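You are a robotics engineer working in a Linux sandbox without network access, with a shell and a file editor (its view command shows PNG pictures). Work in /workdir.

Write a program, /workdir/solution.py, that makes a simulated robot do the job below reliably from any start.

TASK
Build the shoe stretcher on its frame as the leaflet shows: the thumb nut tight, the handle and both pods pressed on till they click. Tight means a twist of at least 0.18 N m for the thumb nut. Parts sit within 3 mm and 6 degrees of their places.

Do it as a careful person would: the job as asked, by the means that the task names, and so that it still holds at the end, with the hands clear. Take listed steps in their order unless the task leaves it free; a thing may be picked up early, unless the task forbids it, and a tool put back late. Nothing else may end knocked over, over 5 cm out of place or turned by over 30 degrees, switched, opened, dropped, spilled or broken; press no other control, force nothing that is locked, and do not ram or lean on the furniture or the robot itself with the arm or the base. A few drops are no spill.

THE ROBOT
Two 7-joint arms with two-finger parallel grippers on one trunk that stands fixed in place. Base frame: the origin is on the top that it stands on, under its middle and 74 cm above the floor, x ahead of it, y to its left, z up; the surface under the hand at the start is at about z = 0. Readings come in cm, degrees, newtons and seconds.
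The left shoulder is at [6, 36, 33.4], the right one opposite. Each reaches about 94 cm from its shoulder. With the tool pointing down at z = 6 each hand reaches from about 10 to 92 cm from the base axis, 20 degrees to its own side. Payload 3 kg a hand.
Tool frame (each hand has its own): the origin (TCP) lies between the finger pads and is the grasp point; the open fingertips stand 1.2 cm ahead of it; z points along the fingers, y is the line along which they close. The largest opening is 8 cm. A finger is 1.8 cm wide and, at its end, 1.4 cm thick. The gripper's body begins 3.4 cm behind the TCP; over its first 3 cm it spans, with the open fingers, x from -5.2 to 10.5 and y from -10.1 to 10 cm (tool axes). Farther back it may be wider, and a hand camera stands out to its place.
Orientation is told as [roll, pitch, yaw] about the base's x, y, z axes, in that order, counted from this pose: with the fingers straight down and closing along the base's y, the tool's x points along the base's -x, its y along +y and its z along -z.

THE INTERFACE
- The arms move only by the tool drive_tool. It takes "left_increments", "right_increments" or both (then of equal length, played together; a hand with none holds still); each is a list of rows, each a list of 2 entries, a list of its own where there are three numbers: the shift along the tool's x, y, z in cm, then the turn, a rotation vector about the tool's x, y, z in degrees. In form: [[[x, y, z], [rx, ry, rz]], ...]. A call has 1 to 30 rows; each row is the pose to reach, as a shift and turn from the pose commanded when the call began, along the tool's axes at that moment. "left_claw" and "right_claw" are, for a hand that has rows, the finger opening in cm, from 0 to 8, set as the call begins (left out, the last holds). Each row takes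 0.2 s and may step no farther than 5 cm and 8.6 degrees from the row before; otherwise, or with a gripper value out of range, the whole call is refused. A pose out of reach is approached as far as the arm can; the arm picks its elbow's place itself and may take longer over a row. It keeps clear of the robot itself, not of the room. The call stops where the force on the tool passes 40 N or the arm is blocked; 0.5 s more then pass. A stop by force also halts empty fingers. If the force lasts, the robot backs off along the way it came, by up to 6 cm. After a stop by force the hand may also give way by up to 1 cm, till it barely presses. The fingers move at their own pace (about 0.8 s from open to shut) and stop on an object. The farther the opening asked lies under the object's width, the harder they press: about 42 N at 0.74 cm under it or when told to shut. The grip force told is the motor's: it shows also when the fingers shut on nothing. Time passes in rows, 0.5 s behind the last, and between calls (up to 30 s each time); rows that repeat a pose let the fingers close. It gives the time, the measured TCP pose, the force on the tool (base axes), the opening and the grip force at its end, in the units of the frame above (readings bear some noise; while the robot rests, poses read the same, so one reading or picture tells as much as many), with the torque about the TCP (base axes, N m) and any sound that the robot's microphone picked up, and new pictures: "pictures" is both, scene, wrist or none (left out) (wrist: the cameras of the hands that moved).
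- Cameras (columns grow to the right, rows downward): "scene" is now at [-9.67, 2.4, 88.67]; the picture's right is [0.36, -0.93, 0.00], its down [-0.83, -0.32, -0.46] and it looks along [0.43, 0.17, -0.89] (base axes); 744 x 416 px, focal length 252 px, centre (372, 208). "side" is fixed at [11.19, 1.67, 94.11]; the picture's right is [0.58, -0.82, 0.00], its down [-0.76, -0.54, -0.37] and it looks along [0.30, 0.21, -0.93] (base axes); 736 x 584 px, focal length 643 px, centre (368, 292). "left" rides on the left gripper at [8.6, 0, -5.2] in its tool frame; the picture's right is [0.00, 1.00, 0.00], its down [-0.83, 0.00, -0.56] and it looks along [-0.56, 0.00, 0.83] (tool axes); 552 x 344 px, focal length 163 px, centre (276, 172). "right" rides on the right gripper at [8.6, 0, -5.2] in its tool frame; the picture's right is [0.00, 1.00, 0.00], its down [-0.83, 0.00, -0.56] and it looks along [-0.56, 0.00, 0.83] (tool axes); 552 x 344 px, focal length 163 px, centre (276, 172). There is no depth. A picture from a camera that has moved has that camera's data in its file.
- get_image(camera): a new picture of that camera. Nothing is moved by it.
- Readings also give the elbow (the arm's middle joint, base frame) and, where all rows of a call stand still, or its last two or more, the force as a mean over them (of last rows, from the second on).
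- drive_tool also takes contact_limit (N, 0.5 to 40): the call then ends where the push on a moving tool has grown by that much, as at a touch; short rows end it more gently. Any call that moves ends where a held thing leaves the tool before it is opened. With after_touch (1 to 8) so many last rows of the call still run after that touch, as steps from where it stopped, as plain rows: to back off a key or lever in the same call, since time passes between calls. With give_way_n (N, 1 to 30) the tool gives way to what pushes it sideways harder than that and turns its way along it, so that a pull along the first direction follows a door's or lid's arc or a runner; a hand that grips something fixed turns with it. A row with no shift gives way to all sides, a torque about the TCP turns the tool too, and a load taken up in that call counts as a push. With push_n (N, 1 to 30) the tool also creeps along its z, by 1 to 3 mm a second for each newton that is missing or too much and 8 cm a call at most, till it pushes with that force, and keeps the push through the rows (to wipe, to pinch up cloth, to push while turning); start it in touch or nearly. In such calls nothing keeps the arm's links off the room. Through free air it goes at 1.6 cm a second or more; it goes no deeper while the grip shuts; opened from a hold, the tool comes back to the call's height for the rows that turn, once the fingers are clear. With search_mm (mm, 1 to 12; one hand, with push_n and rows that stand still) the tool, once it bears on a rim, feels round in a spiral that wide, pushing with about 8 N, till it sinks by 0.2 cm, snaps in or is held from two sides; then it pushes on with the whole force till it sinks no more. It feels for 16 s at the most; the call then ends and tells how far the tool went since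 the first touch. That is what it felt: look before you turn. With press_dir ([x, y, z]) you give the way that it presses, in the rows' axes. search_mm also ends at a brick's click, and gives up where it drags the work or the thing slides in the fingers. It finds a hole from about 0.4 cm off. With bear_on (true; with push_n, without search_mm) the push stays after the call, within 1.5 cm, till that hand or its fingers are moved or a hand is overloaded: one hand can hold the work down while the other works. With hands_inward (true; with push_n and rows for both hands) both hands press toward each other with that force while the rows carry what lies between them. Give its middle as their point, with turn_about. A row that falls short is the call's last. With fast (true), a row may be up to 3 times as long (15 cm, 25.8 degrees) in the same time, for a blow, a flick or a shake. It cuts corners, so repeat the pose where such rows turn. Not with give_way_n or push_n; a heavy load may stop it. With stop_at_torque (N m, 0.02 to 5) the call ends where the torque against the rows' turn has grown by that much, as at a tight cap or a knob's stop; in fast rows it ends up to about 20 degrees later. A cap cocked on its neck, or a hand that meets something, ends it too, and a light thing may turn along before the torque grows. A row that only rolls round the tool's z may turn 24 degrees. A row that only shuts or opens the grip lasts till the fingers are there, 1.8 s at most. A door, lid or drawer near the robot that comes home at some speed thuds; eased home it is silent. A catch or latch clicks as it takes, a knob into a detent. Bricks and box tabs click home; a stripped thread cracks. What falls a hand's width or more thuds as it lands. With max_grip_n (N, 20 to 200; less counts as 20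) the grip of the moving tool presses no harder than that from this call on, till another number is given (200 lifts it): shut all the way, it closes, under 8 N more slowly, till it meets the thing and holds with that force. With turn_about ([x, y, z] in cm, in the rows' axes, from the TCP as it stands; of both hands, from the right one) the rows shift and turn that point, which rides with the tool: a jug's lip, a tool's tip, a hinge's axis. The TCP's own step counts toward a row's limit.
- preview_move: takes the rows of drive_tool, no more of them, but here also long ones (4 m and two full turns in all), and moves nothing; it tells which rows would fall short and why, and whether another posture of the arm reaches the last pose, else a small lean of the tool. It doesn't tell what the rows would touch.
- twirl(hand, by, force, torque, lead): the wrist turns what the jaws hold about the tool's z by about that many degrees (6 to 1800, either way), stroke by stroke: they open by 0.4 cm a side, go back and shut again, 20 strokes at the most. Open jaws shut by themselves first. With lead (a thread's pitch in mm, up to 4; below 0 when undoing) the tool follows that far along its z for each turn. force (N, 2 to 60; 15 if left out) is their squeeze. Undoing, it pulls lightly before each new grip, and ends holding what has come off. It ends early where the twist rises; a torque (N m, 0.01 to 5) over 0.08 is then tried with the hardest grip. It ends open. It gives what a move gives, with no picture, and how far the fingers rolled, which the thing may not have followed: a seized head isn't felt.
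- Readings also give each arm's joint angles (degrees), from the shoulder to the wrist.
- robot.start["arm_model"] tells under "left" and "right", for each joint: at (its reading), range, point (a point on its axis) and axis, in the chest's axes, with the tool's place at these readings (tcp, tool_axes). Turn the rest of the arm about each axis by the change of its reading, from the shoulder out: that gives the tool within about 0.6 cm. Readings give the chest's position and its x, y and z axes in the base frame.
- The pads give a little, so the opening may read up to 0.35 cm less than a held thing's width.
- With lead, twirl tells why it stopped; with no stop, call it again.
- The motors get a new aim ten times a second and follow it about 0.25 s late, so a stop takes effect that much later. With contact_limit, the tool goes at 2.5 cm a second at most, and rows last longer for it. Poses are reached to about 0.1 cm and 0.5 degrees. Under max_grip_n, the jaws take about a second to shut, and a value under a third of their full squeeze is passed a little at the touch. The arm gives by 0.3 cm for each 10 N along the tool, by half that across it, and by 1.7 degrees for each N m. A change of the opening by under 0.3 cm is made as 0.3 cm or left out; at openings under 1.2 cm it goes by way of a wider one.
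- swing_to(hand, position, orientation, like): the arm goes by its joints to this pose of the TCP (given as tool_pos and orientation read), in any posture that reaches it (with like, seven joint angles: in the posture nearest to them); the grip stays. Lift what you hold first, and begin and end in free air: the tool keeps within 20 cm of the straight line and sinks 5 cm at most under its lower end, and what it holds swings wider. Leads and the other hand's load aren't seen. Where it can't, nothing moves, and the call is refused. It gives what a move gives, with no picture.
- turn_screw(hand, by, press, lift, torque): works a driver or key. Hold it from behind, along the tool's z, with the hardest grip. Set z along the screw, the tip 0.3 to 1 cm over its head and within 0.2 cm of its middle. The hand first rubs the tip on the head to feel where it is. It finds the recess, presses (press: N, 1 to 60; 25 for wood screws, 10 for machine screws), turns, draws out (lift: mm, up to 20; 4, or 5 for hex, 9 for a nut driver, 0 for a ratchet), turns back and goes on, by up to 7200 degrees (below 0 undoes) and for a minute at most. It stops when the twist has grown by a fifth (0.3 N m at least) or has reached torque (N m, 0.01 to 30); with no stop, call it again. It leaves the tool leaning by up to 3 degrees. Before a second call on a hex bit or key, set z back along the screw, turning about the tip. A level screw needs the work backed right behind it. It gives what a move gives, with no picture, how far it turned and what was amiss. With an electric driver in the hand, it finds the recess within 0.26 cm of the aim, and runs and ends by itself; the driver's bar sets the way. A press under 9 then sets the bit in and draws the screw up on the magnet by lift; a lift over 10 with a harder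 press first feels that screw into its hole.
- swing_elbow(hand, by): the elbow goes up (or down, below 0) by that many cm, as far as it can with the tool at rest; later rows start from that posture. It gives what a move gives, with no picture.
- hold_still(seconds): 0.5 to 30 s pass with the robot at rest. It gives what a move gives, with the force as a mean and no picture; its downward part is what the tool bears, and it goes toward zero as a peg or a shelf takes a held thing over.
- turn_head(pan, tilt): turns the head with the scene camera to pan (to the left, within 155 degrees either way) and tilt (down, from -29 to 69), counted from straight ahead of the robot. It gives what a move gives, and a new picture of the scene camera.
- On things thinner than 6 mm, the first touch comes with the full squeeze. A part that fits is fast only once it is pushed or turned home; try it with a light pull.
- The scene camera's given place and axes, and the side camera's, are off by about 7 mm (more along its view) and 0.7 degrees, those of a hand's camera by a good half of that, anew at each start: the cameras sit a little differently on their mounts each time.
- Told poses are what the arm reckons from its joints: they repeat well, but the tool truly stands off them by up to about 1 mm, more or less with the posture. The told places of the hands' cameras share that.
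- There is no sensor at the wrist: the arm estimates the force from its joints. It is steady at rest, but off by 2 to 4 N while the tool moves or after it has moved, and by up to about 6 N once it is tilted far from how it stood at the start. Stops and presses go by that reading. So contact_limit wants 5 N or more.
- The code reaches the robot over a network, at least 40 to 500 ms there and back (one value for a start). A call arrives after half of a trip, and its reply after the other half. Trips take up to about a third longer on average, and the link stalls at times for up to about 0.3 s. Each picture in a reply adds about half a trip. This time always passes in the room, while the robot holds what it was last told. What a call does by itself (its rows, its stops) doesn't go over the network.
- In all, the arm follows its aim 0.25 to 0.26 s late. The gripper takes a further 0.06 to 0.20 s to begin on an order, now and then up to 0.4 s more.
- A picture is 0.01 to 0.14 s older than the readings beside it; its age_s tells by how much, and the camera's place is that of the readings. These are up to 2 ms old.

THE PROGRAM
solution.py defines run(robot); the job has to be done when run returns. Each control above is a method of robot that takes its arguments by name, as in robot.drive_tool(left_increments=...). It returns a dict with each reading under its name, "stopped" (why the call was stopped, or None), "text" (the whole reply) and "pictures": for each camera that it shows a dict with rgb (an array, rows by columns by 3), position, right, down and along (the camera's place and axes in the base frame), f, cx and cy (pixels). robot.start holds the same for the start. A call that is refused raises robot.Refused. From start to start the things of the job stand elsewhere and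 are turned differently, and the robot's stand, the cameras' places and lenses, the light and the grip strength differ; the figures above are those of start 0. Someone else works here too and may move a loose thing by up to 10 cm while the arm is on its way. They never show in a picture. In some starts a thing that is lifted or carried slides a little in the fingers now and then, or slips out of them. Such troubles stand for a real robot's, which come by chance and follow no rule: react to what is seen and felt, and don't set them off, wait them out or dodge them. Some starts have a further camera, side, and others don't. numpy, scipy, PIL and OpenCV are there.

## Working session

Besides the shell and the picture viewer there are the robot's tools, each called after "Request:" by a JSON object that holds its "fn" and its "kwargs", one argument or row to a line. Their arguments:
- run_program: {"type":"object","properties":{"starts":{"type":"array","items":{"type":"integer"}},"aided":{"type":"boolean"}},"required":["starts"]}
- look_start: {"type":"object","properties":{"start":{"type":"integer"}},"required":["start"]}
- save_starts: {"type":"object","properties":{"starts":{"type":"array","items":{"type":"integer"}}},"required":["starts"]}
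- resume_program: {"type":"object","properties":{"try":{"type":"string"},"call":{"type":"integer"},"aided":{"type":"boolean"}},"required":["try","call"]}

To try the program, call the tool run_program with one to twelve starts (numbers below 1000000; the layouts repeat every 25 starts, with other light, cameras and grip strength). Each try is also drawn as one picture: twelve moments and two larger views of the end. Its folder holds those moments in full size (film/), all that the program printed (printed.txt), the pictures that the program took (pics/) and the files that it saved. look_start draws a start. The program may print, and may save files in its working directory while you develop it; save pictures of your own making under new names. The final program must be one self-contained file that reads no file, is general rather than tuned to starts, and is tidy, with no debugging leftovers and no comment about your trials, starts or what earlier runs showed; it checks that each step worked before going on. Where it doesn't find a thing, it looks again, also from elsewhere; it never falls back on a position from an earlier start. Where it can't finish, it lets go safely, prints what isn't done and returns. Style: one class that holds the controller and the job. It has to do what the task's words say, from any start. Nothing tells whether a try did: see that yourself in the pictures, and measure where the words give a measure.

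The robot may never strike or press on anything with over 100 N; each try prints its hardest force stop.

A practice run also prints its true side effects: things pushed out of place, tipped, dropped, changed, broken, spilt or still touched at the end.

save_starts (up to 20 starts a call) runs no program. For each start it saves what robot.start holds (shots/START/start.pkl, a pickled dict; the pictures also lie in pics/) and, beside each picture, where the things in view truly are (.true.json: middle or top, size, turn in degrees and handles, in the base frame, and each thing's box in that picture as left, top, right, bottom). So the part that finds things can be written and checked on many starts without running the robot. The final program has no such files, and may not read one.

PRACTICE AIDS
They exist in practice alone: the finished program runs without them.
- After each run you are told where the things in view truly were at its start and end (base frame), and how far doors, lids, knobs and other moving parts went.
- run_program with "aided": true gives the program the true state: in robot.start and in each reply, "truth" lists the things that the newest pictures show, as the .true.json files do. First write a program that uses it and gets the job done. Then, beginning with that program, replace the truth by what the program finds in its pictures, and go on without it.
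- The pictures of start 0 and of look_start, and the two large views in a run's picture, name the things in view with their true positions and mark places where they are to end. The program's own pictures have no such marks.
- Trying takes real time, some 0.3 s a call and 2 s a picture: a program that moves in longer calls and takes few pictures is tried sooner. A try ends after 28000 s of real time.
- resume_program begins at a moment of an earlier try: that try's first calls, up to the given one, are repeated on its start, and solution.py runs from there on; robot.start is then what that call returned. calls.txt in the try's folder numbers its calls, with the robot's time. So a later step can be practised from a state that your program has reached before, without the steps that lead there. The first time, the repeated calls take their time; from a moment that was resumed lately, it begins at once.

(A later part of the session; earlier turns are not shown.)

```bash
cd /workdir; cat > t_truth.py <<'E'
import json,glob,pickle,sys
A={}
for s in range(25):
    T={}
    fs=glob.glob(f'shots/{s}/pics/*.true.json')
    if not fs: continue
    for f in fs:
        for t in json.load(open(f))['things']: T[t['name']]=t
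    d=pickle.load(open(f'shots/{s}/start.pkl','rb'))
    print('==',s,len(d['pictures']),d['left_tool_pos'],d['right_tool_pos'],d['head pan, tilt'], d['pictures']['right']['f'], d['pictures']['scene']['f'], d['pictures']['scene']['position'],d['chest position'])
    for n in T: A.setdefault(n,{})[s]=T[n]
for n in sorted(A):
    if 'strap' in n: continue
    print(n, next(iter(A[n].values())).get('size'))
    print('  '+' | '.join(f"{s}:{t['centre'][0]},{t['centre'][1]},{t['centre'][2]} {t.get('yaw',0):.0f}/{t.get('tilt')}" for s,t in A[n].items()))
E
python3 t_truth.py
```

```text
== 0 4 [44.42, 50.49, 32.28] [53.05, 2.68, 30.14] [20.8, 62.4] 162.9 251.5 [-9.67  2.4  88.67] [-0.0, 0.01, 33.39]
== 1 4 [38.98, 53.03, 27.64] [54.05, 5.45, 25.13] [30.3, 63.3] 162.9 284.8 [-10.26   3.35  88.55] [0.01, 0.0, 33.39]
== 2 4 [36.67, 42.64, 31.08] [55.27, 1.74, 29.54] [21.4, 63.8] 162.9 315.0 [-9.87  2.4  88.5 ] [-0.0, 0.01, 33.4]
== 3 4 [41.67, 55.69, 25.81] [55.61, 6.75, 35.51] [14.2, 64.1] 162.9 340.9 [-9.67  1.6  88.46] [0.0, 0.01, 33.41]
== 4 4 [45.12, 49.77, 33.87] [55.67, 5.23, 27.98] [5.0, 60.8] 162.9 306.3 [-9.06  0.61 88.85] [0.01, -0.01, 33.4]
== 5 4 [41.65, 47.54, 35.78] [53.11, 1.18, 34.3] [16.8, 65.2] 162.9 318.9 [-9.53  1.96 87.52] [0.01, 0.01, 33.4]
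== 6 4 [33.78, 41.79, 32.52] [55.6, 6.51, 34.2] [31.7, 59.5] 162.9 319.7 [-9.93  3.75 89.01] [0.0, 0.01, 33.4]
== 7 4 [39.36, 46.92, 28.88] [57.8, 6.9, 32.67] [16.2, 62.9] 162.9 286.2 [-9.57  1.87 88.6 ] [0.01, -0.01, 33.39]
== 8 4 [43.33, 46.65, 33.01] [60.52, 9.17, 32.71] [13.7, 62.7] 162.9 257.0 [-9.47  1.6  88.62] [-0.0, -0.0, 33.39]
== 9 4 [50.82, 31.86, 24.79] [55.51, -7.51, 30.99] [13.3, 63.9] 162.9 321.0 [-9.61  1.51 88.49] [0.0, 0.01, 33.4]
== 10 4 [41.06, 44.63, 25.8] [55.33, 3.13, 33.42] [16.9, 61.9] 162.9 292.4 [-9.47  1.98 88.72] [-0.01, -0.02, 33.41]
== 11 4 [42.07, 51.77, 35.75] [51.6, 3.32, 33.42] [16.6, 64.5] 162.9 259.6 [-9.78  1.86 88.42] [0.01, -0.0, 33.4]
== 12 4 [46.5, 41.41, 31.44] [53.87, 2.99, 35.59] [2.1, 64.0] 162.9 324.2 [-9.45  0.24 88.48] [0.01, -0.01, 33.39]
== 13 4 [37.28, 54.57, 31.75] [48.48, 1.61, 27.49] [18.9, 62.2] 162.9 292.4 [-9.58  2.2  88.68] [-0.01, -0.0, 33.38]
== 14 4 [49.76, 45.1, 27.72] [63.45, 1.55, 31.62] [15.3, 61.8] 162.9 265.0 [-9.4   1.8  88.73] [0.01, -0.0, 33.4]
== 15 4 [47.26, 47.64, 28.2] [61.52, -10.11, 29.32] [11.2, 62.5] 162.9 285.9 [-9.38  1.31 88.65] [0.01, 0.0, 33.41]
== 16 4 [33.98, 46.73, 33.91] [66.65, 0.33, 27.78] [24.7, 62.3] 162.9 295.0 [-9.84  2.83 88.67] [0.01, 0.0, 33.39]
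== 17 4 [37.05, 52.14, 27.52] [57.56, 6.34, 25.55] [19.7, 60.6] 162.9 284.2 [-9.23  2.42 88.51] [0.0, -0.0, 33.39]
== 18 4 [39.69, 50.13, 29.0] [55.39, 8.14, 34.58] [4.4, 62.7] 162.9 280.6 [-9.29  0.51 88.63] [-0.01, -0.0, 33.42]
== 19 4 [49.45, 45.46, 28.48] [66.01, -5.7, 35.41] [7.9, 62.4] 162.9 301.2 [-9.3   0.93 88.65] [0.0, 0.01, 33.39]
== 20 4 [19.23, 75.84, 32.19] [53.02, 1.85, 30.12] [29.9, 61.2] 162.9 262.1 [-10.     3.46  88.81] [-0.0, 0.01, 33.4]
== 21 4 [49.58, 45.07, 34.08] [53.73, -3.43, 29.16] [18.5, 63.8] 162.9 304.0 [-9.76  2.09 88.5 ] [0.01, 0.0, 33.41]
== 22 4 [49.71, 31.77, 32.3] [68.15, -13.3, 33.12] [12.5, 62.7] 162.9 342.2 [-9.44  1.46 88.62] [-0.01, -0.0, 33.4]
== 23 4 [35.06, 46.88, 28.1] [47.61, 9.2, 26.24] [15.0, 61.8] 162.9 302.0 [-9.4   1.78 88.72] [0.0, -0.0, 33.41]
== 24 4 [6.87, 77.97, 26.77] [51.12, 10.14, 34.76] [34.6, 57.1] 162.9 281.9 [-9.88  4.21 89.31] [-0.0, 0.0, 33.41]
blue bunion pod [1.6, 1.6, 2.3]
  0:34.9,31.9,0.8 176/90 | 1:36.8,-6.9,0.8 134/90 | 2:31.3,-8.0,0.8 84/90 | 3:40.4,-9.7,0.8 -120/90 | 4:30.3,6.4,0.8 149/90 | 5:36.3,31.7,0.8 5/90 | 6:38.8,14.4,0.8 -28/90 | 7:22.1,15.6,0.8 -62/90 | 8:41.6,-5.5,0.8 -86/90 | 9:50.0,35.7,0.8 9/90 | 10:42.9,22.4,0.8 123/90 | 11:43.4,5.0,0.8 150/90 | 12:38.0,28.6,0.8 7/90 | 13:62.1,38.3,0.8 -135/90 | 14:12.4,13.9,0.8 -59/90 | 15:37.7,26.5,0.8 154/90 | 16:49.5,44.8,0.8 -91/90 | 17:31.4,9.3,0.8 120/90 | 18:34.2,29.5,0.8 93/90 | 19:30.2,35.4,0.8 112/90 | 20:49.4,55.3,0.8 -52/90 | 21:37.2,31.7,0.8 -54/90 | 22:41.6,18.3,0.8 116/90 | 23:37.5,-4.5,0.8 110/90 | 24:43.7,15.9,0.8 30/90
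cone spindle [2.0, 2.0, 16.8]
  0:25.7,26.8,2.6 77/90 | 1:27.8,25.8,2.6 88/90 | 2:24.1,20.3,2.6 87/90 | 3:28.0,24.7,2.6 88/90 | 4:18.8,18.5,2.6 78/90 | 5:28.3,19.6,2.6 89/90 | 6:21.9,36.4,2.6 113/90 | 7:23.5,28.5,2.6 112/90 | 8:18.5,16.8,2.6 73/90 | 9:26.6,19.9,2.6 82/90 | 10:20.5,20.4,2.6 72/90 | 11:22.8,17.9,2.6 79/90 | 12:20.0,17.1,2.6 76/90 | 13:17.4,14.8,2.6 66/90 | 14:25.4,19.8,2.6 89/90 | 15:22.2,14.1,2.6 98/90 | 16:23.0,27.8,2.6 108/90 | 17:27.0,22.1,2.6 99/90 | 18:27.7,20.5,2.6 98/90 | 19:20.2,18.0,2.6 79/90 | 20:22.1,39.3,2.6 96/90 | 21:26.0,15.8,2.6 90/90 | 22:26.6,22.1,2.6 98/90 | 23:22.9,20.9,2.6 104/90 | 24:20.9,44.4,2.6 96/90
fittings board [25.0, 6.0, 2.1]
  0:49.0,22.0,1.0 -88/0 | 2:46.4,19.9,1.0 -83/0 | 4:44.7,17.8,1.0 -89/0 | 6:45.0,37.7,1.0 -90/0 | 7:45.3,22.9,1.0 -88/0 | 8:49.1,18.4,1.0 -86/0 | 9:48.7,19.2,1.0 -83/0 | 14:47.2,24.4,1.0 -101/0 | 17:49.8,17.6,1.0 -87/0 | 22:47.6,17.8,1.0 -89/0 | 23:46.0,23.7,1.0 -88/0
heel block [5.5, 5.8, 4.4]
  0:48.6,41.9,2.2 -63/0 | 1:38.8,43.5,2.2 -154/0 | 2:48.1,39.9,2.2 6/0 | 3:40.3,37.7,2.2 172/0 | 4:45.6,40.7,2.2 -85/0 | 5:43.3,42.3,2.2 -8/0 | 6:48.3,55.8,2.2 108/0 | 7:28.2,50.8,2.2 -106/0 | 8:34.4,32.2,2.2 -42/0 | 9:10.2,10.8,2.2 -41/0 | 10:49.7,37.4,2.2 -163/0 | 11:31.5,41.0,2.2 -164/0 | 12:35.2,34.7,2.2 -174/0 | 13:34.6,28.9,2.2 -138/0 | 14:52.6,43.9,2.2 -37/0 | 15:34.5,35.4,2.2 -118/0 | 16:39.0,39.9,2.2 16/0 | 17:39.1,33.7,2.2 124/0 | 18:51.9,39.7,2.2 -166/0 | 19:31.9,27.7,2.2 144/0 | 20:37.7,53.1,2.2 73/0 | 21:30.2,39.6,2.2 -100/0 | 22:46.9,38.0,2.2 0/0 | 23:36.2,40.9,2.2 44/0 | 24:10.4,65.6,2.2 64/0
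knurled wheel [3.8, 3.8, 1.4]
  0:48.7,32.0,3.4 92/90 | 1:49.8,35.5,3.4 148/90 | 2:45.2,29.8,3.4 97/90 | 3:47.0,28.8,3.4 94/90 | 4:44.6,27.8,3.4 91/90 | 5:45.4,27.7,3.4 85/90 | 6:44.9,47.7,3.4 90/90 | 7:45.0,32.9,3.4 92/90 | 8:48.5,28.4,3.4 94/90 | 9:47.4,29.1,3.4 97/90 | 10:49.6,27.1,3.4 87/90 | 11:48.9,31.5,3.4 85/90 | 12:47.4,28.6,3.4 95/90 | 13:43.6,33.3,3.4 101/90 | 14:49.2,34.2,3.4 79/90 | 15:48.5,28.5,3.4 90/90 | 16:48.9,37.6,3.4 84/90 | 17:49.3,27.6,3.4 93/90 | 18:50.1,29.7,3.4 90/90 | 19:48.8,27.7,3.4 91/90 | 20:49.0,48.0,3.4 92/90 | 21:44.0,32.0,3.4 100/90 | 22:47.5,27.8,3.4 91/90 | 23:45.7,33.7,3.4 92/90 | 24:47.2,57.5,3.4 98/90
leaflet [42.0, 19.3, 26.5]
  0:64.6,17.0,13.3 -90/0 | 1:64.6,17.0,13.3 -90/0 | 2:64.6,12.0,13.3 -90/0 | 4:64.6,12.0,13.3 -90/0 | 5:64.6,12.0,13.3 -90/0 | 6:64.6,32.0,13.3 -90/0 | 7:64.6,22.0,13.3 -90/0 | 8:64.6,12.0,13.3 -90/0 | 9:64.6,12.0,13.3 -90/0 | 10:64.6,12.0,13.3 -90/0 | 11:64.6,12.0,13.3 -90/0 | 12:64.6,12.0,13.3 -90/0 | 13:64.6,12.0,13.3 -90/0 | 14:64.6,17.0,13.3 -90/0 | 15:64.6,12.0,13.3 -90/0 | 16:64.6,-33.0,13.3 -90/0 | 17:64.6,12.0,13.3 -90/0 | 18:64.6,12.0,13.3 -90/0 | 19:64.6,12.0,13.3 -90/0 | 20:64.6,-23.0,13.3 -90/0 | 21:64.6,12.0,13.3 -90/0 | 22:64.6,-43.0,13.3 -90/0 | 23:64.6,17.0,13.3 -90/0 | 24:64.6,-13.0,13.3 -90/0
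left toe half [14.0, 3.8, 4.4]
  0:47.7,0.0,2.2 -60/0 | 1:46.1,3.6,2.2 -88/0 | 2:44.9,-10.6,2.2 -79/0 | 3:52.3,-4.1,2.2 -90/0 | 4:49.2,-9.4,2.2 -109/0 | 5:48.7,-7.5,2.2 -88/0 | 6:45.6,11.0,2.2 -88/0 | 7:50.4,-1.3,2.2 -91/0 | 8:50.5,-8.2,2.2 -89/0 | 9:44.4,-8.6,2.2 -75/0 | 10:49.1,-10.6,2.2 -80/0 | 11:47.7,-7.0,2.2 -105/0 | 12:43.7,-5.9,2.2 -88/0 | 13:43.1,-5.1,2.2 -90/0 | 14:48.3,-4.2,2.2 -77/0 | 15:48.2,-9.7,2.2 -90/0 | 16:48.8,-0.8,2.2 -115/0 | 17:49.6,-4.6,2.2 -104/0 | 18:50.4,-2.0,2.2 -101/0 | 19:43.0,-11.1,2.2 -91/0 | 20:49.8,15.0,2.2 -96/0 | 21:48.9,-10.9,2.2 -78/0 | 22:49.1,-10.3,2.2 -105/0 | 23:51.5,-0.5,2.2 -88/0 | 24:52.3,25.9,2.2 -90/0
pale lift [5.4, 5.5, 0.8]
  20:36.3,-3.0,0.4 -95/0 | 24:36.3,7.0,0.4 -95/0
pressure bar [24.0, 2.0, 0.8]
  20:52.3,-23.0,1.6 -90/0 | 24:52.3,-13.0,1.6 -90/0
right toe half [14.0, 3.8, 4.4]
  0:25.0,-5.7,2.2 -121/0 | 1:23.9,3.3,2.2 -97/0 | 2:21.5,-8.0,2.2 -98/0 | 3:23.6,-4.7,2.2 -85/0 | 4:19.3,-1.5,2.2 -88/0 | 5:15.6,1.5,2.2 -119/0 | 6:26.7,11.2,2.2 -75/0 | 7:23.3,5.3,2.2 -117/0 | 8:27.5,-9.5,2.2 -121/0 | 9:25.7,-10.9,2.2 -111/0 | 10:25.4,-1.6,2.2 -123/0 | 11:19.4,-2.2,2.2 -53/0 | 12:22.6,-1.4,2.2 -117/0 | 13:19.9,-4.6,2.2 -100/0 | 14:17.5,2.8,2.2 -78/0 | 15:22.0,-6.9,2.2 -89/0 | 16:20.4,8.8,2.2 -70/0 | 17:25.7,1.6,2.2 -97/0 | 18:26.8,-1.4,2.2 -64/0 | 19:27.4,-6.3,2.2 -73/0 | 20:15.1,20.7,2.2 -82/0 | 21:28.4,-8.5,2.2 -72/0 | 22:23.9,-6.3,2.2 -86/0 | 23:29.1,0.9,2.2 -84/0 | 24:30.2,20.9,2.2 -90/0
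rubber top piece [4.3, 4.7, 0.8]
  6:45.0,-3.0,0.4 -80/0 | 16:45.0,-13.0,0.4 -80/0 | 20:45.0,-3.0,0.4 -80/0 | 21:45.0,-23.0,0.4 -80/0 | 24:44.9,7.0,0.4 -80/0
spindle rest [26.0, 5.2, 2.4]
  6:20.5,39.7,1.2 -67/0 | 7:22.2,31.9,1.2 -68/0 | 9:27.1,23.5,1.2 -98/0 | 16:21.8,31.2,1.2 -72/0 | 22:26.1,25.7,1.2 -82/0
stretcher frame [23.1, 4.2, 5.9]
  0:36.5,14.8,4.0 -90/0 | 1:36.5,14.8,4.0 -90/0 | 2:36.5,9.8,4.0 -90/0 | 4:36.5,9.8,4.0 -90/0 | 5:36.5,9.8,4.0 -90/0 | 6:36.5,29.8,4.0 -90/0 | 9:36.5,9.8,4.0 -90/0 | 11:36.5,9.8,4.0 -90/0 | 13:36.5,9.8,4.0 -90/0 | 21:36.5,9.8,4.0 -90/0 | 22:36.5,9.8,4.0 -90/0 | 23:36.5,14.8,4.0 -90/0
stretcher handle [2.5, 2.5, 4.7]
  0:28.7,40.2,2.6 77/92 | 1:28.2,39.5,2.6 88/92 | 2:24.8,34.0,2.6 87/92 | 3:28.6,38.5,2.6 88/92 | 4:21.6,32.0,2.6 78/92 | 5:28.7,33.3,2.6 89/92 | 6:16.6,49.0,2.6 113/92 | 7:18.4,41.3,2.6 112/92 | 8:22.5,30.0,2.6 73/92 | 9:28.5,33.6,2.6 82/92 | 10:24.8,33.4,2.6 72/92 | 11:25.6,31.4,2.6 79/92 | 12:23.3,30.4,2.6 76/92 | 13:23.1,27.3,2.6 66/92 | 14:25.8,33.6,2.6 89/92 | 15:20.3,27.7,2.6 98/92 | 16:18.7,40.9,2.6 108/92 | 17:24.8,35.6,2.6 99/92 | 18:25.8,34.1,2.6 98/92 | 19:22.8,31.5,2.6 79/92 | 20:20.7,53.0,2.6 96/92 | 21:26.0,29.6,2.6 90/92 | 22:24.7,35.8,2.6 98/92 | 23:19.5,34.2,2.6 104/92 | 24:19.4,58.0,2.6 96/92
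thumb nut [2.6, 2.6, 1.4]
  0:42.0,12.6,0.7 -20/0 | 1:46.7,15.4,1.1 96/46 | 2:28.9,1.8,0.7 -125/0 | 3:11.3,18.3,0.7 -21/0 | 4:30.9,30.0,0.7 9/0 | 5:45.4,34.7,0.7 178/0 | 6:36.3,50.1,0.7 -173/0 | 7:49.3,45.2,0.7 173/0 | 8:41.9,31.4,0.7 -110/0 | 9:47.0,2.8,0.7 127/0 | 10:38.5,29.6,0.7 -173/0 | 11:36.6,28.7,0.7 85/0 | 12:31.0,27.3,0.7 -150/0 | 13:41.5,40.4,0.7 -81/0 | 14:46.3,8.3,0.7 -88/0 | 15:30.3,3.1,0.7 -25/0 | 16:33.5,2.4,0.7 -153/0 | 17:54.0,43.0,0.7 42/0 | 18:41.7,33.4,0.7 -71/0 | 19:40.8,26.1,0.7 148/0 | 20:34.8,8.5,0.7 -17/0 | 21:48.6,5.2,0.7 165/0 | 22:20.7,5.8,0.7 -39/0 | 23:33.2,49.8,0.7 44/0 | 24:38.0,66.0,0.7 145/0
white bunion pod [1.6, 1.6, 2.3]
  0:42.1,32.7,0.8 -110/90 | 1:29.6,9.7,0.8 -5/90 | 2:27.6,20.5,0.8 -11/90 | 3:15.5,10.6,0.8 -41/90 | 4:26.6,0.0,0.8 -89/90 | 5:50.4,14.3,0.8 58/90 | 6:34.7,59.5,0.8 -65/90 | 7:47.1,39.1,0.8 -103/90 | 8:42.9,36.3,0.8 123/90 | 9:13.1,0.7,0.8 -123/90 | 10:31.8,26.3,0.8 111/90 | 11:29.3,-0.7,0.8 -165/90 | 12:32.4,-7.5,0.8 -106/90 | 13:54.4,36.0,0.8 7/90 | 14:31.8,15.1,0.8 -134/90 | 15:52.5,16.0,0.8 149/90 | 16:41.5,31.1,0.8 -117/90 | 17:41.4,26.9,0.8 137/90 | 18:16.6,9.8,0.8 -8/90 | 19:29.8,11.2,0.8 34/90 | 20:21.3,61.0,0.8 -31/90 | 21:20.1,3.3,0.8 -22/90 | 22:32.8,-11.7,0.8 -37/90 | 23:30.4,30.0,0.8 -79/90 | 24:27.4,54.7,0.8 -3/90
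wing nut [4.4, 1.7, 2.3]
  6:52.3,-5.1,1.2 -90/0 | 9:52.3,-25.1,1.2 -90/0 | 16:52.3,-15.1,1.2 -90/0 | 20:52.3,-5.2,1.2 -90/0 | 21:52.3,-25.2,1.2 -90/0 | 22:52.3,-25.2,1.2 -90/0 | 24:52.3,4.9,1.2 -90/0
yoke plate [3.9, 4.6, 0.3]
  0:48.9,25.6,1.8 -88/0 | 1:49.9,29.2,1.8 -89/0 | 2:45.9,23.5,1.8 -83/0 | 3:47.5,22.5,1.8 -86/0 | 4:44.7,21.5,1.8 -89/0 | 5:44.9,21.3,1.8 -94/0 | 6:45.0,41.4,1.8 -90/0 | 7:45.2,26.6,1.8 -88/0 | 8:48.9,22.0,1.8 -86/0 | 9:48.2,22.8,1.8 -83/0 | 10:49.3,20.8,1.8 -93/0 | 11:48.3,25.2,1.8 -95/0 | 12:48.0,22.3,1.8 -85/0 | 13:44.8,27.1,1.8 -79/0 | 14:48.0,28.0,1.8 -101/0 | 15:48.5,22.2,1.8 -90/0 | 16:49.0,31.2,1.8 -89/0 | 17:49.6,21.2,1.8 -87/0 | 18:50.1,23.3,1.8 -90/0 | 19:48.9,21.4,1.8 -89/0 | 20:49.2,41.6,1.8 -88/0 | 21:45.1,25.7,1.8 -80/0 | 22:47.6,21.4,1.8 -89/0 | 23:45.9,27.4,1.8 -88/0 | 24:48.0,51.2,1.8 -82/0
```

Request:
{"fn": "look_start", "kwargs": {
  "start": 6
}}

```text
clock: 0.0
left_tool_pos: [33.78, 41.79, 32.52]
left_orientation: [0.1, 0.0, -0.1]
left_ft_force: [0.0, 0.0, 0.0]
left_moment: [0.0, 0.0, 0.0]
left_opening: 8.0
left_grip_force: 0.0
left_joint angles: [-0.6, -51.2, -10.2, 162.2, -8.6, 68.8, -4.1]
left_elbow: [-13.61, 37.2, 59.5]
right_tool_pos: [55.6, 6.51, 34.2]
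right_orientation: [0.0, 0.0, 0.1]
right_ft_force: [0.0, 0.0, 0.0]
right_moment: [0.0, 0.0, 0.0]
right_opening: 8.0
right_grip_force: 0.1
right_joint angles: [37.1, 18.2, 4.1, 92.6, -1.4, 69.2, 41.4]
right_elbow: [19.8, -24.9, 60.81]
chest position: [0.0, 0.01, 33.4]
chest axes: [[1.0, 0.0004, 0.0], [-0.0004, 1.0, 0.0], [0.0, 0.0, 1.0]]
head pan, tilt: [31.7, 59.5]
pictures: runs/003_start6/pics/000_scene.png, runs/003_start6/pics/000_right.png, runs/003_start6/pics/000_left.png, runs/003_start6/pics/000_side.png
```

View /workdir/shots/6/pics/000_side.png

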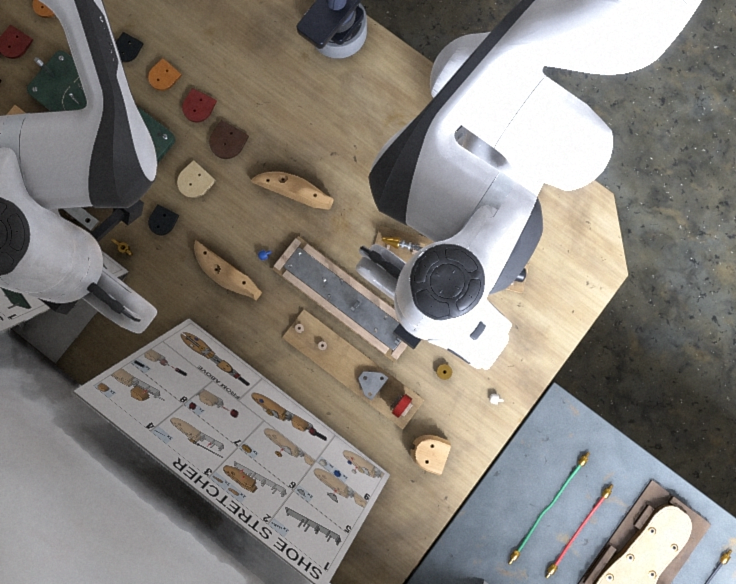

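View /workdir/shots/0/pics/000_side.png

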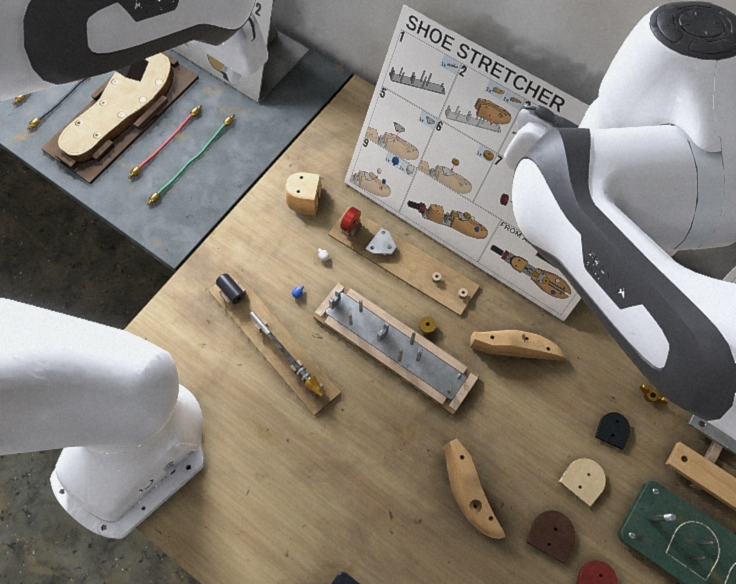

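```bash
mkdir -p /workdir/dev; cd /workdir; cat > dev/base.py <<'E'
import numpy as np, cv2, pickle
from scipy.spatial.transform import Rotation as Rot
R0=np.diag([-1.,1,-1])
def ori(r=0,p=0,y=0): return Rot.from_euler('xyz',[r,p,y],degrees=True).as_matrix()@R0
def rpy(R): return Rot.from_matrix(R@R0).as_euler('xyz',degrees=True)
CAM=np.array([8.6,0,-5.2])
class Ex:
    def __init__(s,robot):
        s.r=robot; s.last=robot.start; s.n=0
    def pose(s,h):
        return np.array(s.last[h+'_tool_pos']),ori(*s.last[h+'_orientation'])
    def go(s,h,p,R=None,step=4.,astep=7.,**kw):
        p0,Ra=s.pose(h)
        if R is None: R=Ra
        d=Ra.T@(np.array(p,float)-p0); w=Rot.from_matrix(Ra.T@R).as_rotvec(degrees=True)
        n=int(max(1,np.ceil(np.linalg.norm(d)/step),np.ceil(np.linalg.norm(w)/astep)))
        if n>29:
            f=28/n
            s.go(h,p0+Ra@d*f,Ra@Rot.from_rotvec(w*f,degrees=True).as_matrix(),step,astep)
            return s.go(h,p,R,step,astep,**kw)
        rows=[[list(d*i/n),list(w*i/n)] for i in range(1,n+1)]
        s.last=s.r.drive_tool(**{h+'_increments':rows},**kw)
        e=np.linalg.norm(s.pose(h)[0]-p)
        if s.last['stopped'] or e>0.3: print('go',h,np.round(p,1),s.last['stopped'],round(e,2),s.last['text'][:300])
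        return s.last
    def snap(s,cam,name):
        r=s.r.get_image(camera=cam)
        pic=r['pictures'][cam]
        pickle.dump((pic,{k:v for k,v in r.items() if k!='pictures'}),open(name+'.pkl','wb'))
        return pic
    def cam_at(s,h,c,R,**kw):
        return s.go(h,np.array(c)-R@CAM,R,**kw)
E
cat dev/base.py > solution.py; cat >> solution.py <<'E'
def run(robot):
    e=Ex(robot)
    e.go('right',[40,-30,32],ori())
    e.go('left',[40,17,30],ori())
    print(e.last['text'])
    e.snap('left','a0')
    e.snap('side','s0')
    R=ori(0,-30,0)
    e.cam_at('left',[36,17,28],R); e.snap('left','l_all')
    for i,(x,z) in enumerate([(51,27),(47.5,20),(44,15)]):
        for j,y in enumerate([32,22,12,2]):
            e.cam_at('left',[x,y,z],R); e.snap('left',f'l{i}{j}')
    e.go('left',[40,17,30],ori())
E
```

```text
(no output)
```

```bash
cd /workdir; cat > dev/tri.py <<'E'
import numpy as np, json
def ray(c,u,v):
    d=np.array(c['along'])+np.array(c['right'])*(u-c['cx'])/c['f']+np.array(c['down'])*(v-c['cy'])/c['f']
    return np.array(c['position']),d/np.linalg.norm(d)
def tri(rays):
    A=np.zeros((3,3));b=np.zeros(3)
    for o,d in rays:
        M=np.eye(3)-np.outer(d,d);A+=M;b+=M@o
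    return np.linalg.solve(A,b)
E
python3 -c "
import sys; sys.path.insert(0,'dev')
from tri import *
S=json.load(open('shots/0/pics/000_side.json'));L=json.load(open('shots/0/pics/000_left.json'))
print(tri([ray(S,404,6),ray(L,245,304)]))
print(tri([ray(S,345,183),ray(L,226,154)]))
"
```

```text
[75.6717019  42.18377025 23.37706063]
[55.47068761 37.63667791  0.43308139]
```

```bash
cd /workdir; cat dev/base.py > solution.py; cat >> solution.py <<'E'
def run(robot):
    e=Ex(robot)
    e.go('right',[40,-35,32],ori())
    e.go('left',[40,17,30],ori())
    print(e.last['text'])
    e.snap('left','a0')
    e.snap('side','s0')
    R=ori(0,-21,0)
    n=np.array([-.81,0,.58])
    e.cam_at('left',np.array([55+.72*16,17,16])+24*n,R); e.snap('left','l_all')
    for i,z in enumerate([20,13,7]):
        for j,y in enumerate([32,22,12,2][::(-1 if i%2 else 1)]):
            e.cam_at('left',np.array([55+.72*z,y,z])+12.5*n,R); e.snap('left',f'l{i}_{y}')
    e.go('left',[40,17,30],ori())
E
```

```text
(no output)
```

Request:
{"fn": "run_program", "kwargs": {
  "starts": [0]
}}

```text
start 0: the program ran to its end; ended at 34 s after 31 calls; force stops 2, the hardest at 40 N; side effects: none; picture: runs/004_start0/film.png
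truly, at the start (base frame, cm): left toe half middle [47.7, 0.0, 2.2], turned -60.0 degrees; right toe half middle [25.0, -5.7, 2.2], turned -121.0 degrees; heel block middle [48.6, 41.9, 2.2], turned -63.0 degrees; cone spindle middle [25.7, 26.8, 2.6], turned 77.0 degrees; knurled wheel middle [48.7, 32.0, 3.4], turned 92.0 degrees; yoke plate middle [48.9, 25.6, 1.8], turned -88.0 degrees; thumb nut middle [42.0, 12.6, 0.7], turned -20.0 degrees; stretcher handle middle [28.7, 40.2, 2.6], turned 77.0 degrees; white bunion pod middle [42.1, 32.7, 0.8], turned -110.0 degrees; blue bunion pod middle [34.9, 31.9, 0.8], turned 176.0 degrees; leaflet middle [64.6, 17.0, 13.3], turned -90.0 degrees; green strap middle [43.5, 61.5, 0.4]; green strap end middle [53.3, 61.6, 0.6], turned -90.0 degrees; green strap end middle [33.7, 61.6, 0.6], turned -90.0 degrees; stretcher frame middle [36.5, 14.8, 4.0], turned -90.0 degrees; fittings board middle [49.0, 22.0, 1.0], turned -88.0 degrees
truly, at the end (base frame, cm): left toe half middle [47.7, 0.0, 2.2], turned -60.0 degrees; right toe half middle [25.0, -5.7, 2.2], turned -121.0 degrees; heel block middle [48.6, 41.9, 2.2], turned -63.0 degrees; cone spindle middle [25.7, 26.8, 2.6], turned 77.0 degrees; knurled wheel middle [48.7, 32.0, 3.4], turned 92.0 degrees; yoke plate middle [48.9, 25.6, 1.8], turned -88.0 degrees; thumb nut middle [42.0, 12.6, 0.7], turned -20.0 degrees; stretcher handle middle [28.7, 40.2, 2.6], turned 77.0 degrees; stretcher frame middle [36.5, 14.8, 4.0], turned -90.0 degrees; wooden caul middle [46.2, -38.0, 1.8], turned -90.0 degrees; fittings board middle [49.0, 22.0, 1.0], turned -88.0 degrees; bar rest middle [49.0, -38.0, 0.6], turned -90.0 degrees; pressure bar middle [52.3, -38.0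, 1.6], turned -90.0 degrees; leaflet middle [64.6, -38.7, 13.3], turned -90.0 degrees; tan lift middle [25.1, -34.0, 0.4], turned -95.0 degrees; spindle rest middle [26.5, 30.3, 1.2], turned -103.0 degrees
clock: 5.4
left_tool_pos: [39.95, 16.99, 29.93]
left_orientation: [0.1, 0.0, 0.3]
left_ft_force: [-0.1, 1.6, -0.1]
left_moment: [-0.03, 0.07, 0.11]
left_opening: 7.99
left_grip_force: 0.1
left_joint angles: [-1.3, -29.4, 29.6, 149.5, 16.5, 57.7, 16.3]
left_elbow: [-3.2, 31.71, 64.5]
right_tool_pos: [39.95, -35.05, 31.93]
right_orientation: [0.1, 0.0, 0.0]
right_ft_force: [1.7, 0.2, 0.3]
right_moment: [0.1, 0.31, 0.07]
right_opening: 7.99
right_grip_force: 0.1
right_joint angles: [16.5, -38.3, -14.1, 155.3, -9.7, 62.5, 9.8]
right_elbow: [-6.2, -41.69, 63.19]
left joints allow a turn about the tool's z of: [290.0, -130.0]
chest position: [-0.0, 0.01, 33.39]
chest axes: [[1.0, 0.0, 0.0], [0.0, 1.0, 0.0], [0.0, 0.0, 1.0]]
head pan, tilt: [20.8, 62.4]
go left [69.2  2.  25.5] stopped in row 3 (left hand): the force on the tool passed its limit at 40 N (the readings are from after the stop); the commanded pose is now the measured one 2.92 clock: 16.3
left_tool_pos: [69.21, 4.9, 25.85]
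left_orientation: [0.1, -21.2, 0.1]
left_ft_force: [-2.3, 2.0, 1.6]
left_moment: [-0.22, -0.06, -0.04]
left_opening: 7.99
left_grip_force: 0.2
left_joint angles: [4.0, 25.6, 26.1, 102.7, -33.2, 39.1, 49.5]
left_elbow: [25.99, 31.01, 58.69]
right_tool_po
go left [64.1  2.  18.5] stopped in row 2 (left hand): the force on the tool passed its limit at 40 N (the readings are from after the stop); the commanded pose is now the measured one 8.74 clock: 17.9
left_tool_pos: [68.75, 4.75, 25.37]
left_orientation: [0.1, -21.4, 0.1]
left_ft_force: [-2.1, 1.2, -0.4]
left_moment: [-0.28, -0.17, 0.04]
left_opening: 7.99
left_grip_force: 0.0
left_joint angles: [4.4, 25.3, 25.8, 103.8, -33.8, 38.1, 50.5]
left_elbow: [25.91, 30.9, 58.8]
right_tool_pos
```

View /workdir/runs/004_start0/film.png

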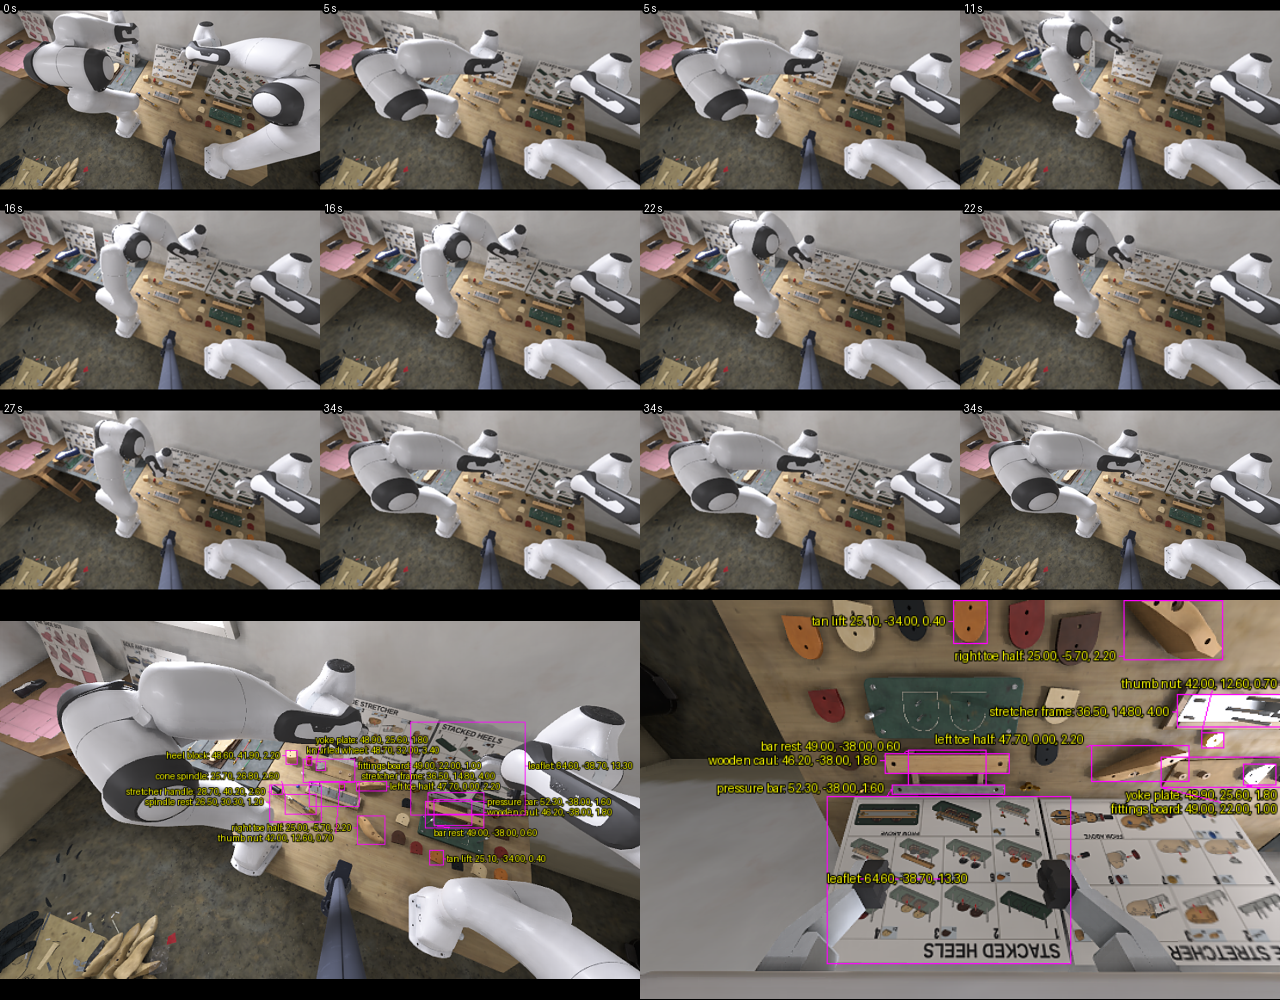

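```bash
cd /workdir; ls runs/004_start0 runs/004_start0/*/; cat runs/004_start0/calls.txt | head -40
```

```text
runs/004_start0:
a0.pkl
calls.txt
film
film.png
l0_12.pkl
l0_2.pkl
l0_22.pkl
l0_32.pkl
l1_12.pkl
l1_2.pkl
l1_22.pkl
l1_32.pkl
l2_12.pkl
l2_2.pkl
l2_22.pkl
l2_32.pkl
l_all.pkl
pics
printed.txt
s0.pkl
solution.py

runs/004_start0/film/:
00_0s.png
01_5s.png
02_5s.png
03_11s.png
04_16s.png
05_16s.png
06_22s.png
07_22s.png
08_27s.png
09_34s.png
10_34s.png
11_34s.png

runs/004_start0/pics/:
000_left.json
000_left.png
000_right.json
000_right.png
000_scene.json
000_scene.png
000_side.json
000_side.png
004_left.json
004_left.png
005_side.json
005_side.png
007_left.json
007_left.png
010_left.json
010_left.png
012_left.json
012_left.png
014_left.json
014_left.png
017_left.json
017_left.png
019_left.json
019_left.png
021_left.json
021_left.png
024_left.json
024_left.png
026_left.json
026_left.png
028_left.json
028_left.png
031_left.json
031_left.png
033_left.json
033_left.png
035_left.json
035_left.png
1 2.8 s drive_tool
2 5.4 s drive_tool
3 5.7 s get_image
4 6.1 s get_image
5 8.1 s drive_tool
6 8.4 s get_image
7 10.6 s drive_tool
8 10.9 s get_image
9 12.5 s drive_tool
10 12.8 s get_image
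11 14.3 s drive_tool
12 14.6 s get_image
13 16.3 s drive_tool
14 16.6 s get_image
15 17.9 s drive_tool
16 18.2 s get_image
17 19.7 s drive_tool
18 20.1 s get_image
19 21.6 s drive_tool
20 21.9 s get_image
21 23.4 s drive_tool
22 23.8 s get_image
23 25.1 s drive_tool
24 25.4 s get_image
25 27.0 s drive_tool
26 27.3 s get_image
27 28.9 s drive_tool
28 29.2 s get_image
29 30.8 s drive_tool
30 31.1 s get_image
31 33.7 s drive_tool
```

```bash
cd /workdir; cat > dev/rect.py <<'E'
import numpy as np, cv2, pickle, sys
def load(f): return pickle.load(open(f,'rb'))[0]
def proj(c,P):
    d=P-np.array(c['position']); z=d@np.array(c['along'])
    return np.stack([c['cx']+c['f']*(d@np.array(c['right']))/z, c['cy']+c['f']*(d@np.array(c['down']))/z],-1)
E
python3 -c "
import sys; sys.path.insert(0,'dev')
from rect import *
c=load('runs/004_start0/l_all.pkl')
im=cv2.resize(c['rgb'][::-1,::-1,::-1],None,fx=2.5,fy=2.5,interpolation=cv2.INTER_LANCZOS4)
cv2.imwrite('pics/v1.png',im)
ims=[]
for n in ['l0_32','l0_22','l0_12','l0_2']:
    c=load(f'runs/004_start0/{n}.pkl'); ims.append(cv2.resize(c['rgb'][::-1,::-1,::-1][60:300,126:426],None,fx=2.5,fy=2.5,interpolation=cv2.INTER_LANCZOS4))
cv2.imwrite('pics/v2.png',np.vstack([np.hstack(ims[:2]),np.hstack(ims[2:])]))
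"
```

```text
(no output)
```

View /workdir/pics/v1.png

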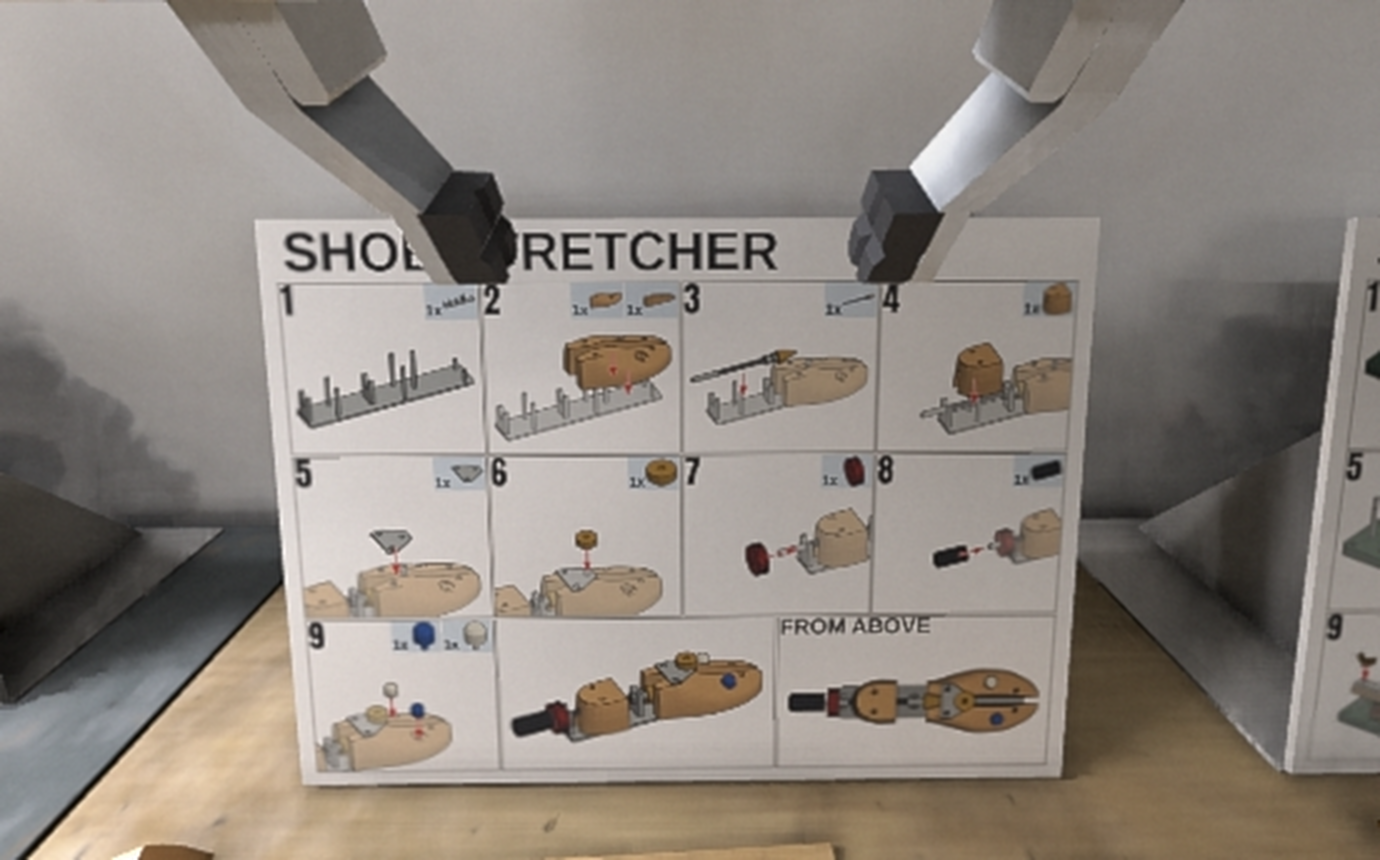

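View /workdir/pics/v2.png

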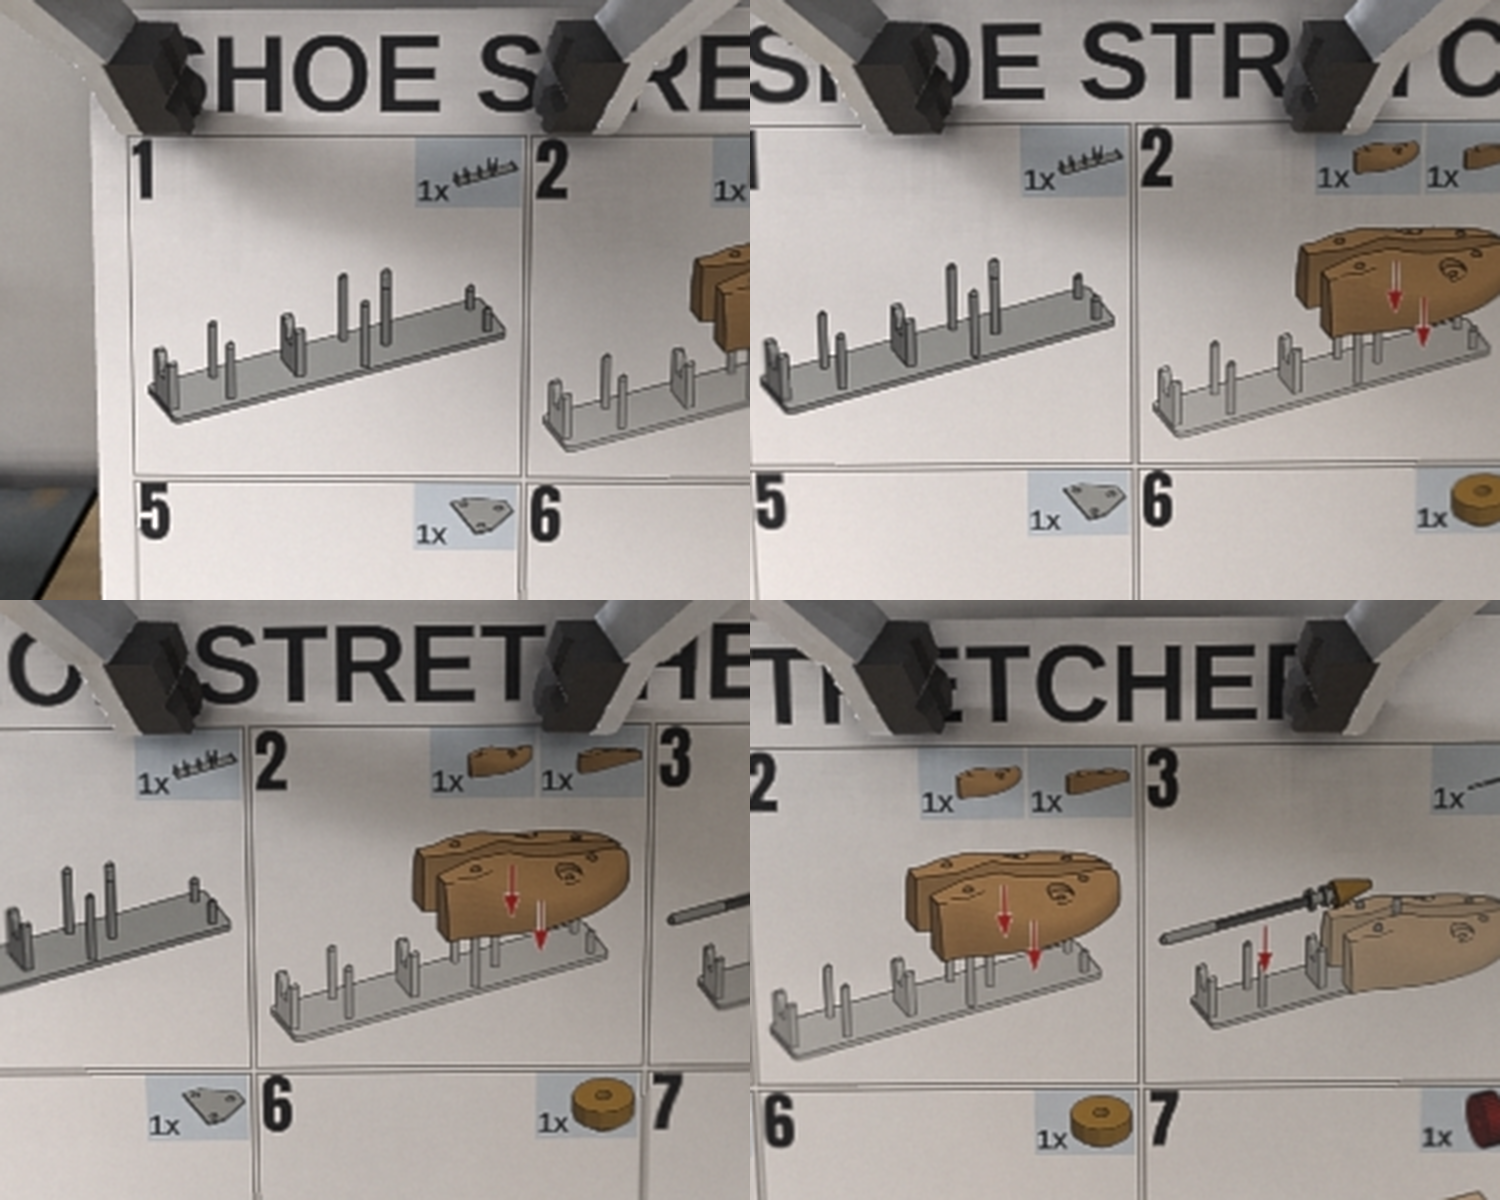

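```bash
cd /workdir; python3 -c "
import sys; sys.path.insert(0,'dev')
from rect import *
import glob
for f in sorted(glob.glob('runs/004_start0/l*.pkl')):
    c,r=pickle.load(open(f,'rb')); print(f,c['position'],r['left_tool_pos'],c['age_s'])
ims=[]
for n in ['l1_32','l1_22','l1_12','l2_22']:
    c=load(f'runs/004_start0/{n}.pkl'); ims.append(cv2.resize(c['rgb'][::-1,::-1,::-1][90:330,76:476],None,fx=2,fy=2,interpolation=cv2.INTER_LANCZOS4))
cv2.imwrite('pics/v2.png',np.vstack([np.hstack(ims[:2]),np.hstack(ims[2:])]))
ims=[]
for n in ['l2_12','l2_2']:
    c=load(f'runs/004_start0/{n}.pkl'); ims.append(cv2.resize(c['rgb'][::-1,::-1,::-1][90:290,26:526],None,fx=3,fy=3,interpolation=cv2.INTER_LANCZOS4))
cv2.imwrite('pics/v1.png',np.vstack(ims))
"
```

```text
Traceback (most recent call last):
  File "<string>", line 6, in <module>
    c,r=pickle.load(open(f,'rb')); print(f,c['position'],r['left_tool_pos'],c['age_s'])
                                                         ~^^^^^^^^^^^^^^^^^
KeyError: 'left_tool_pos'
```

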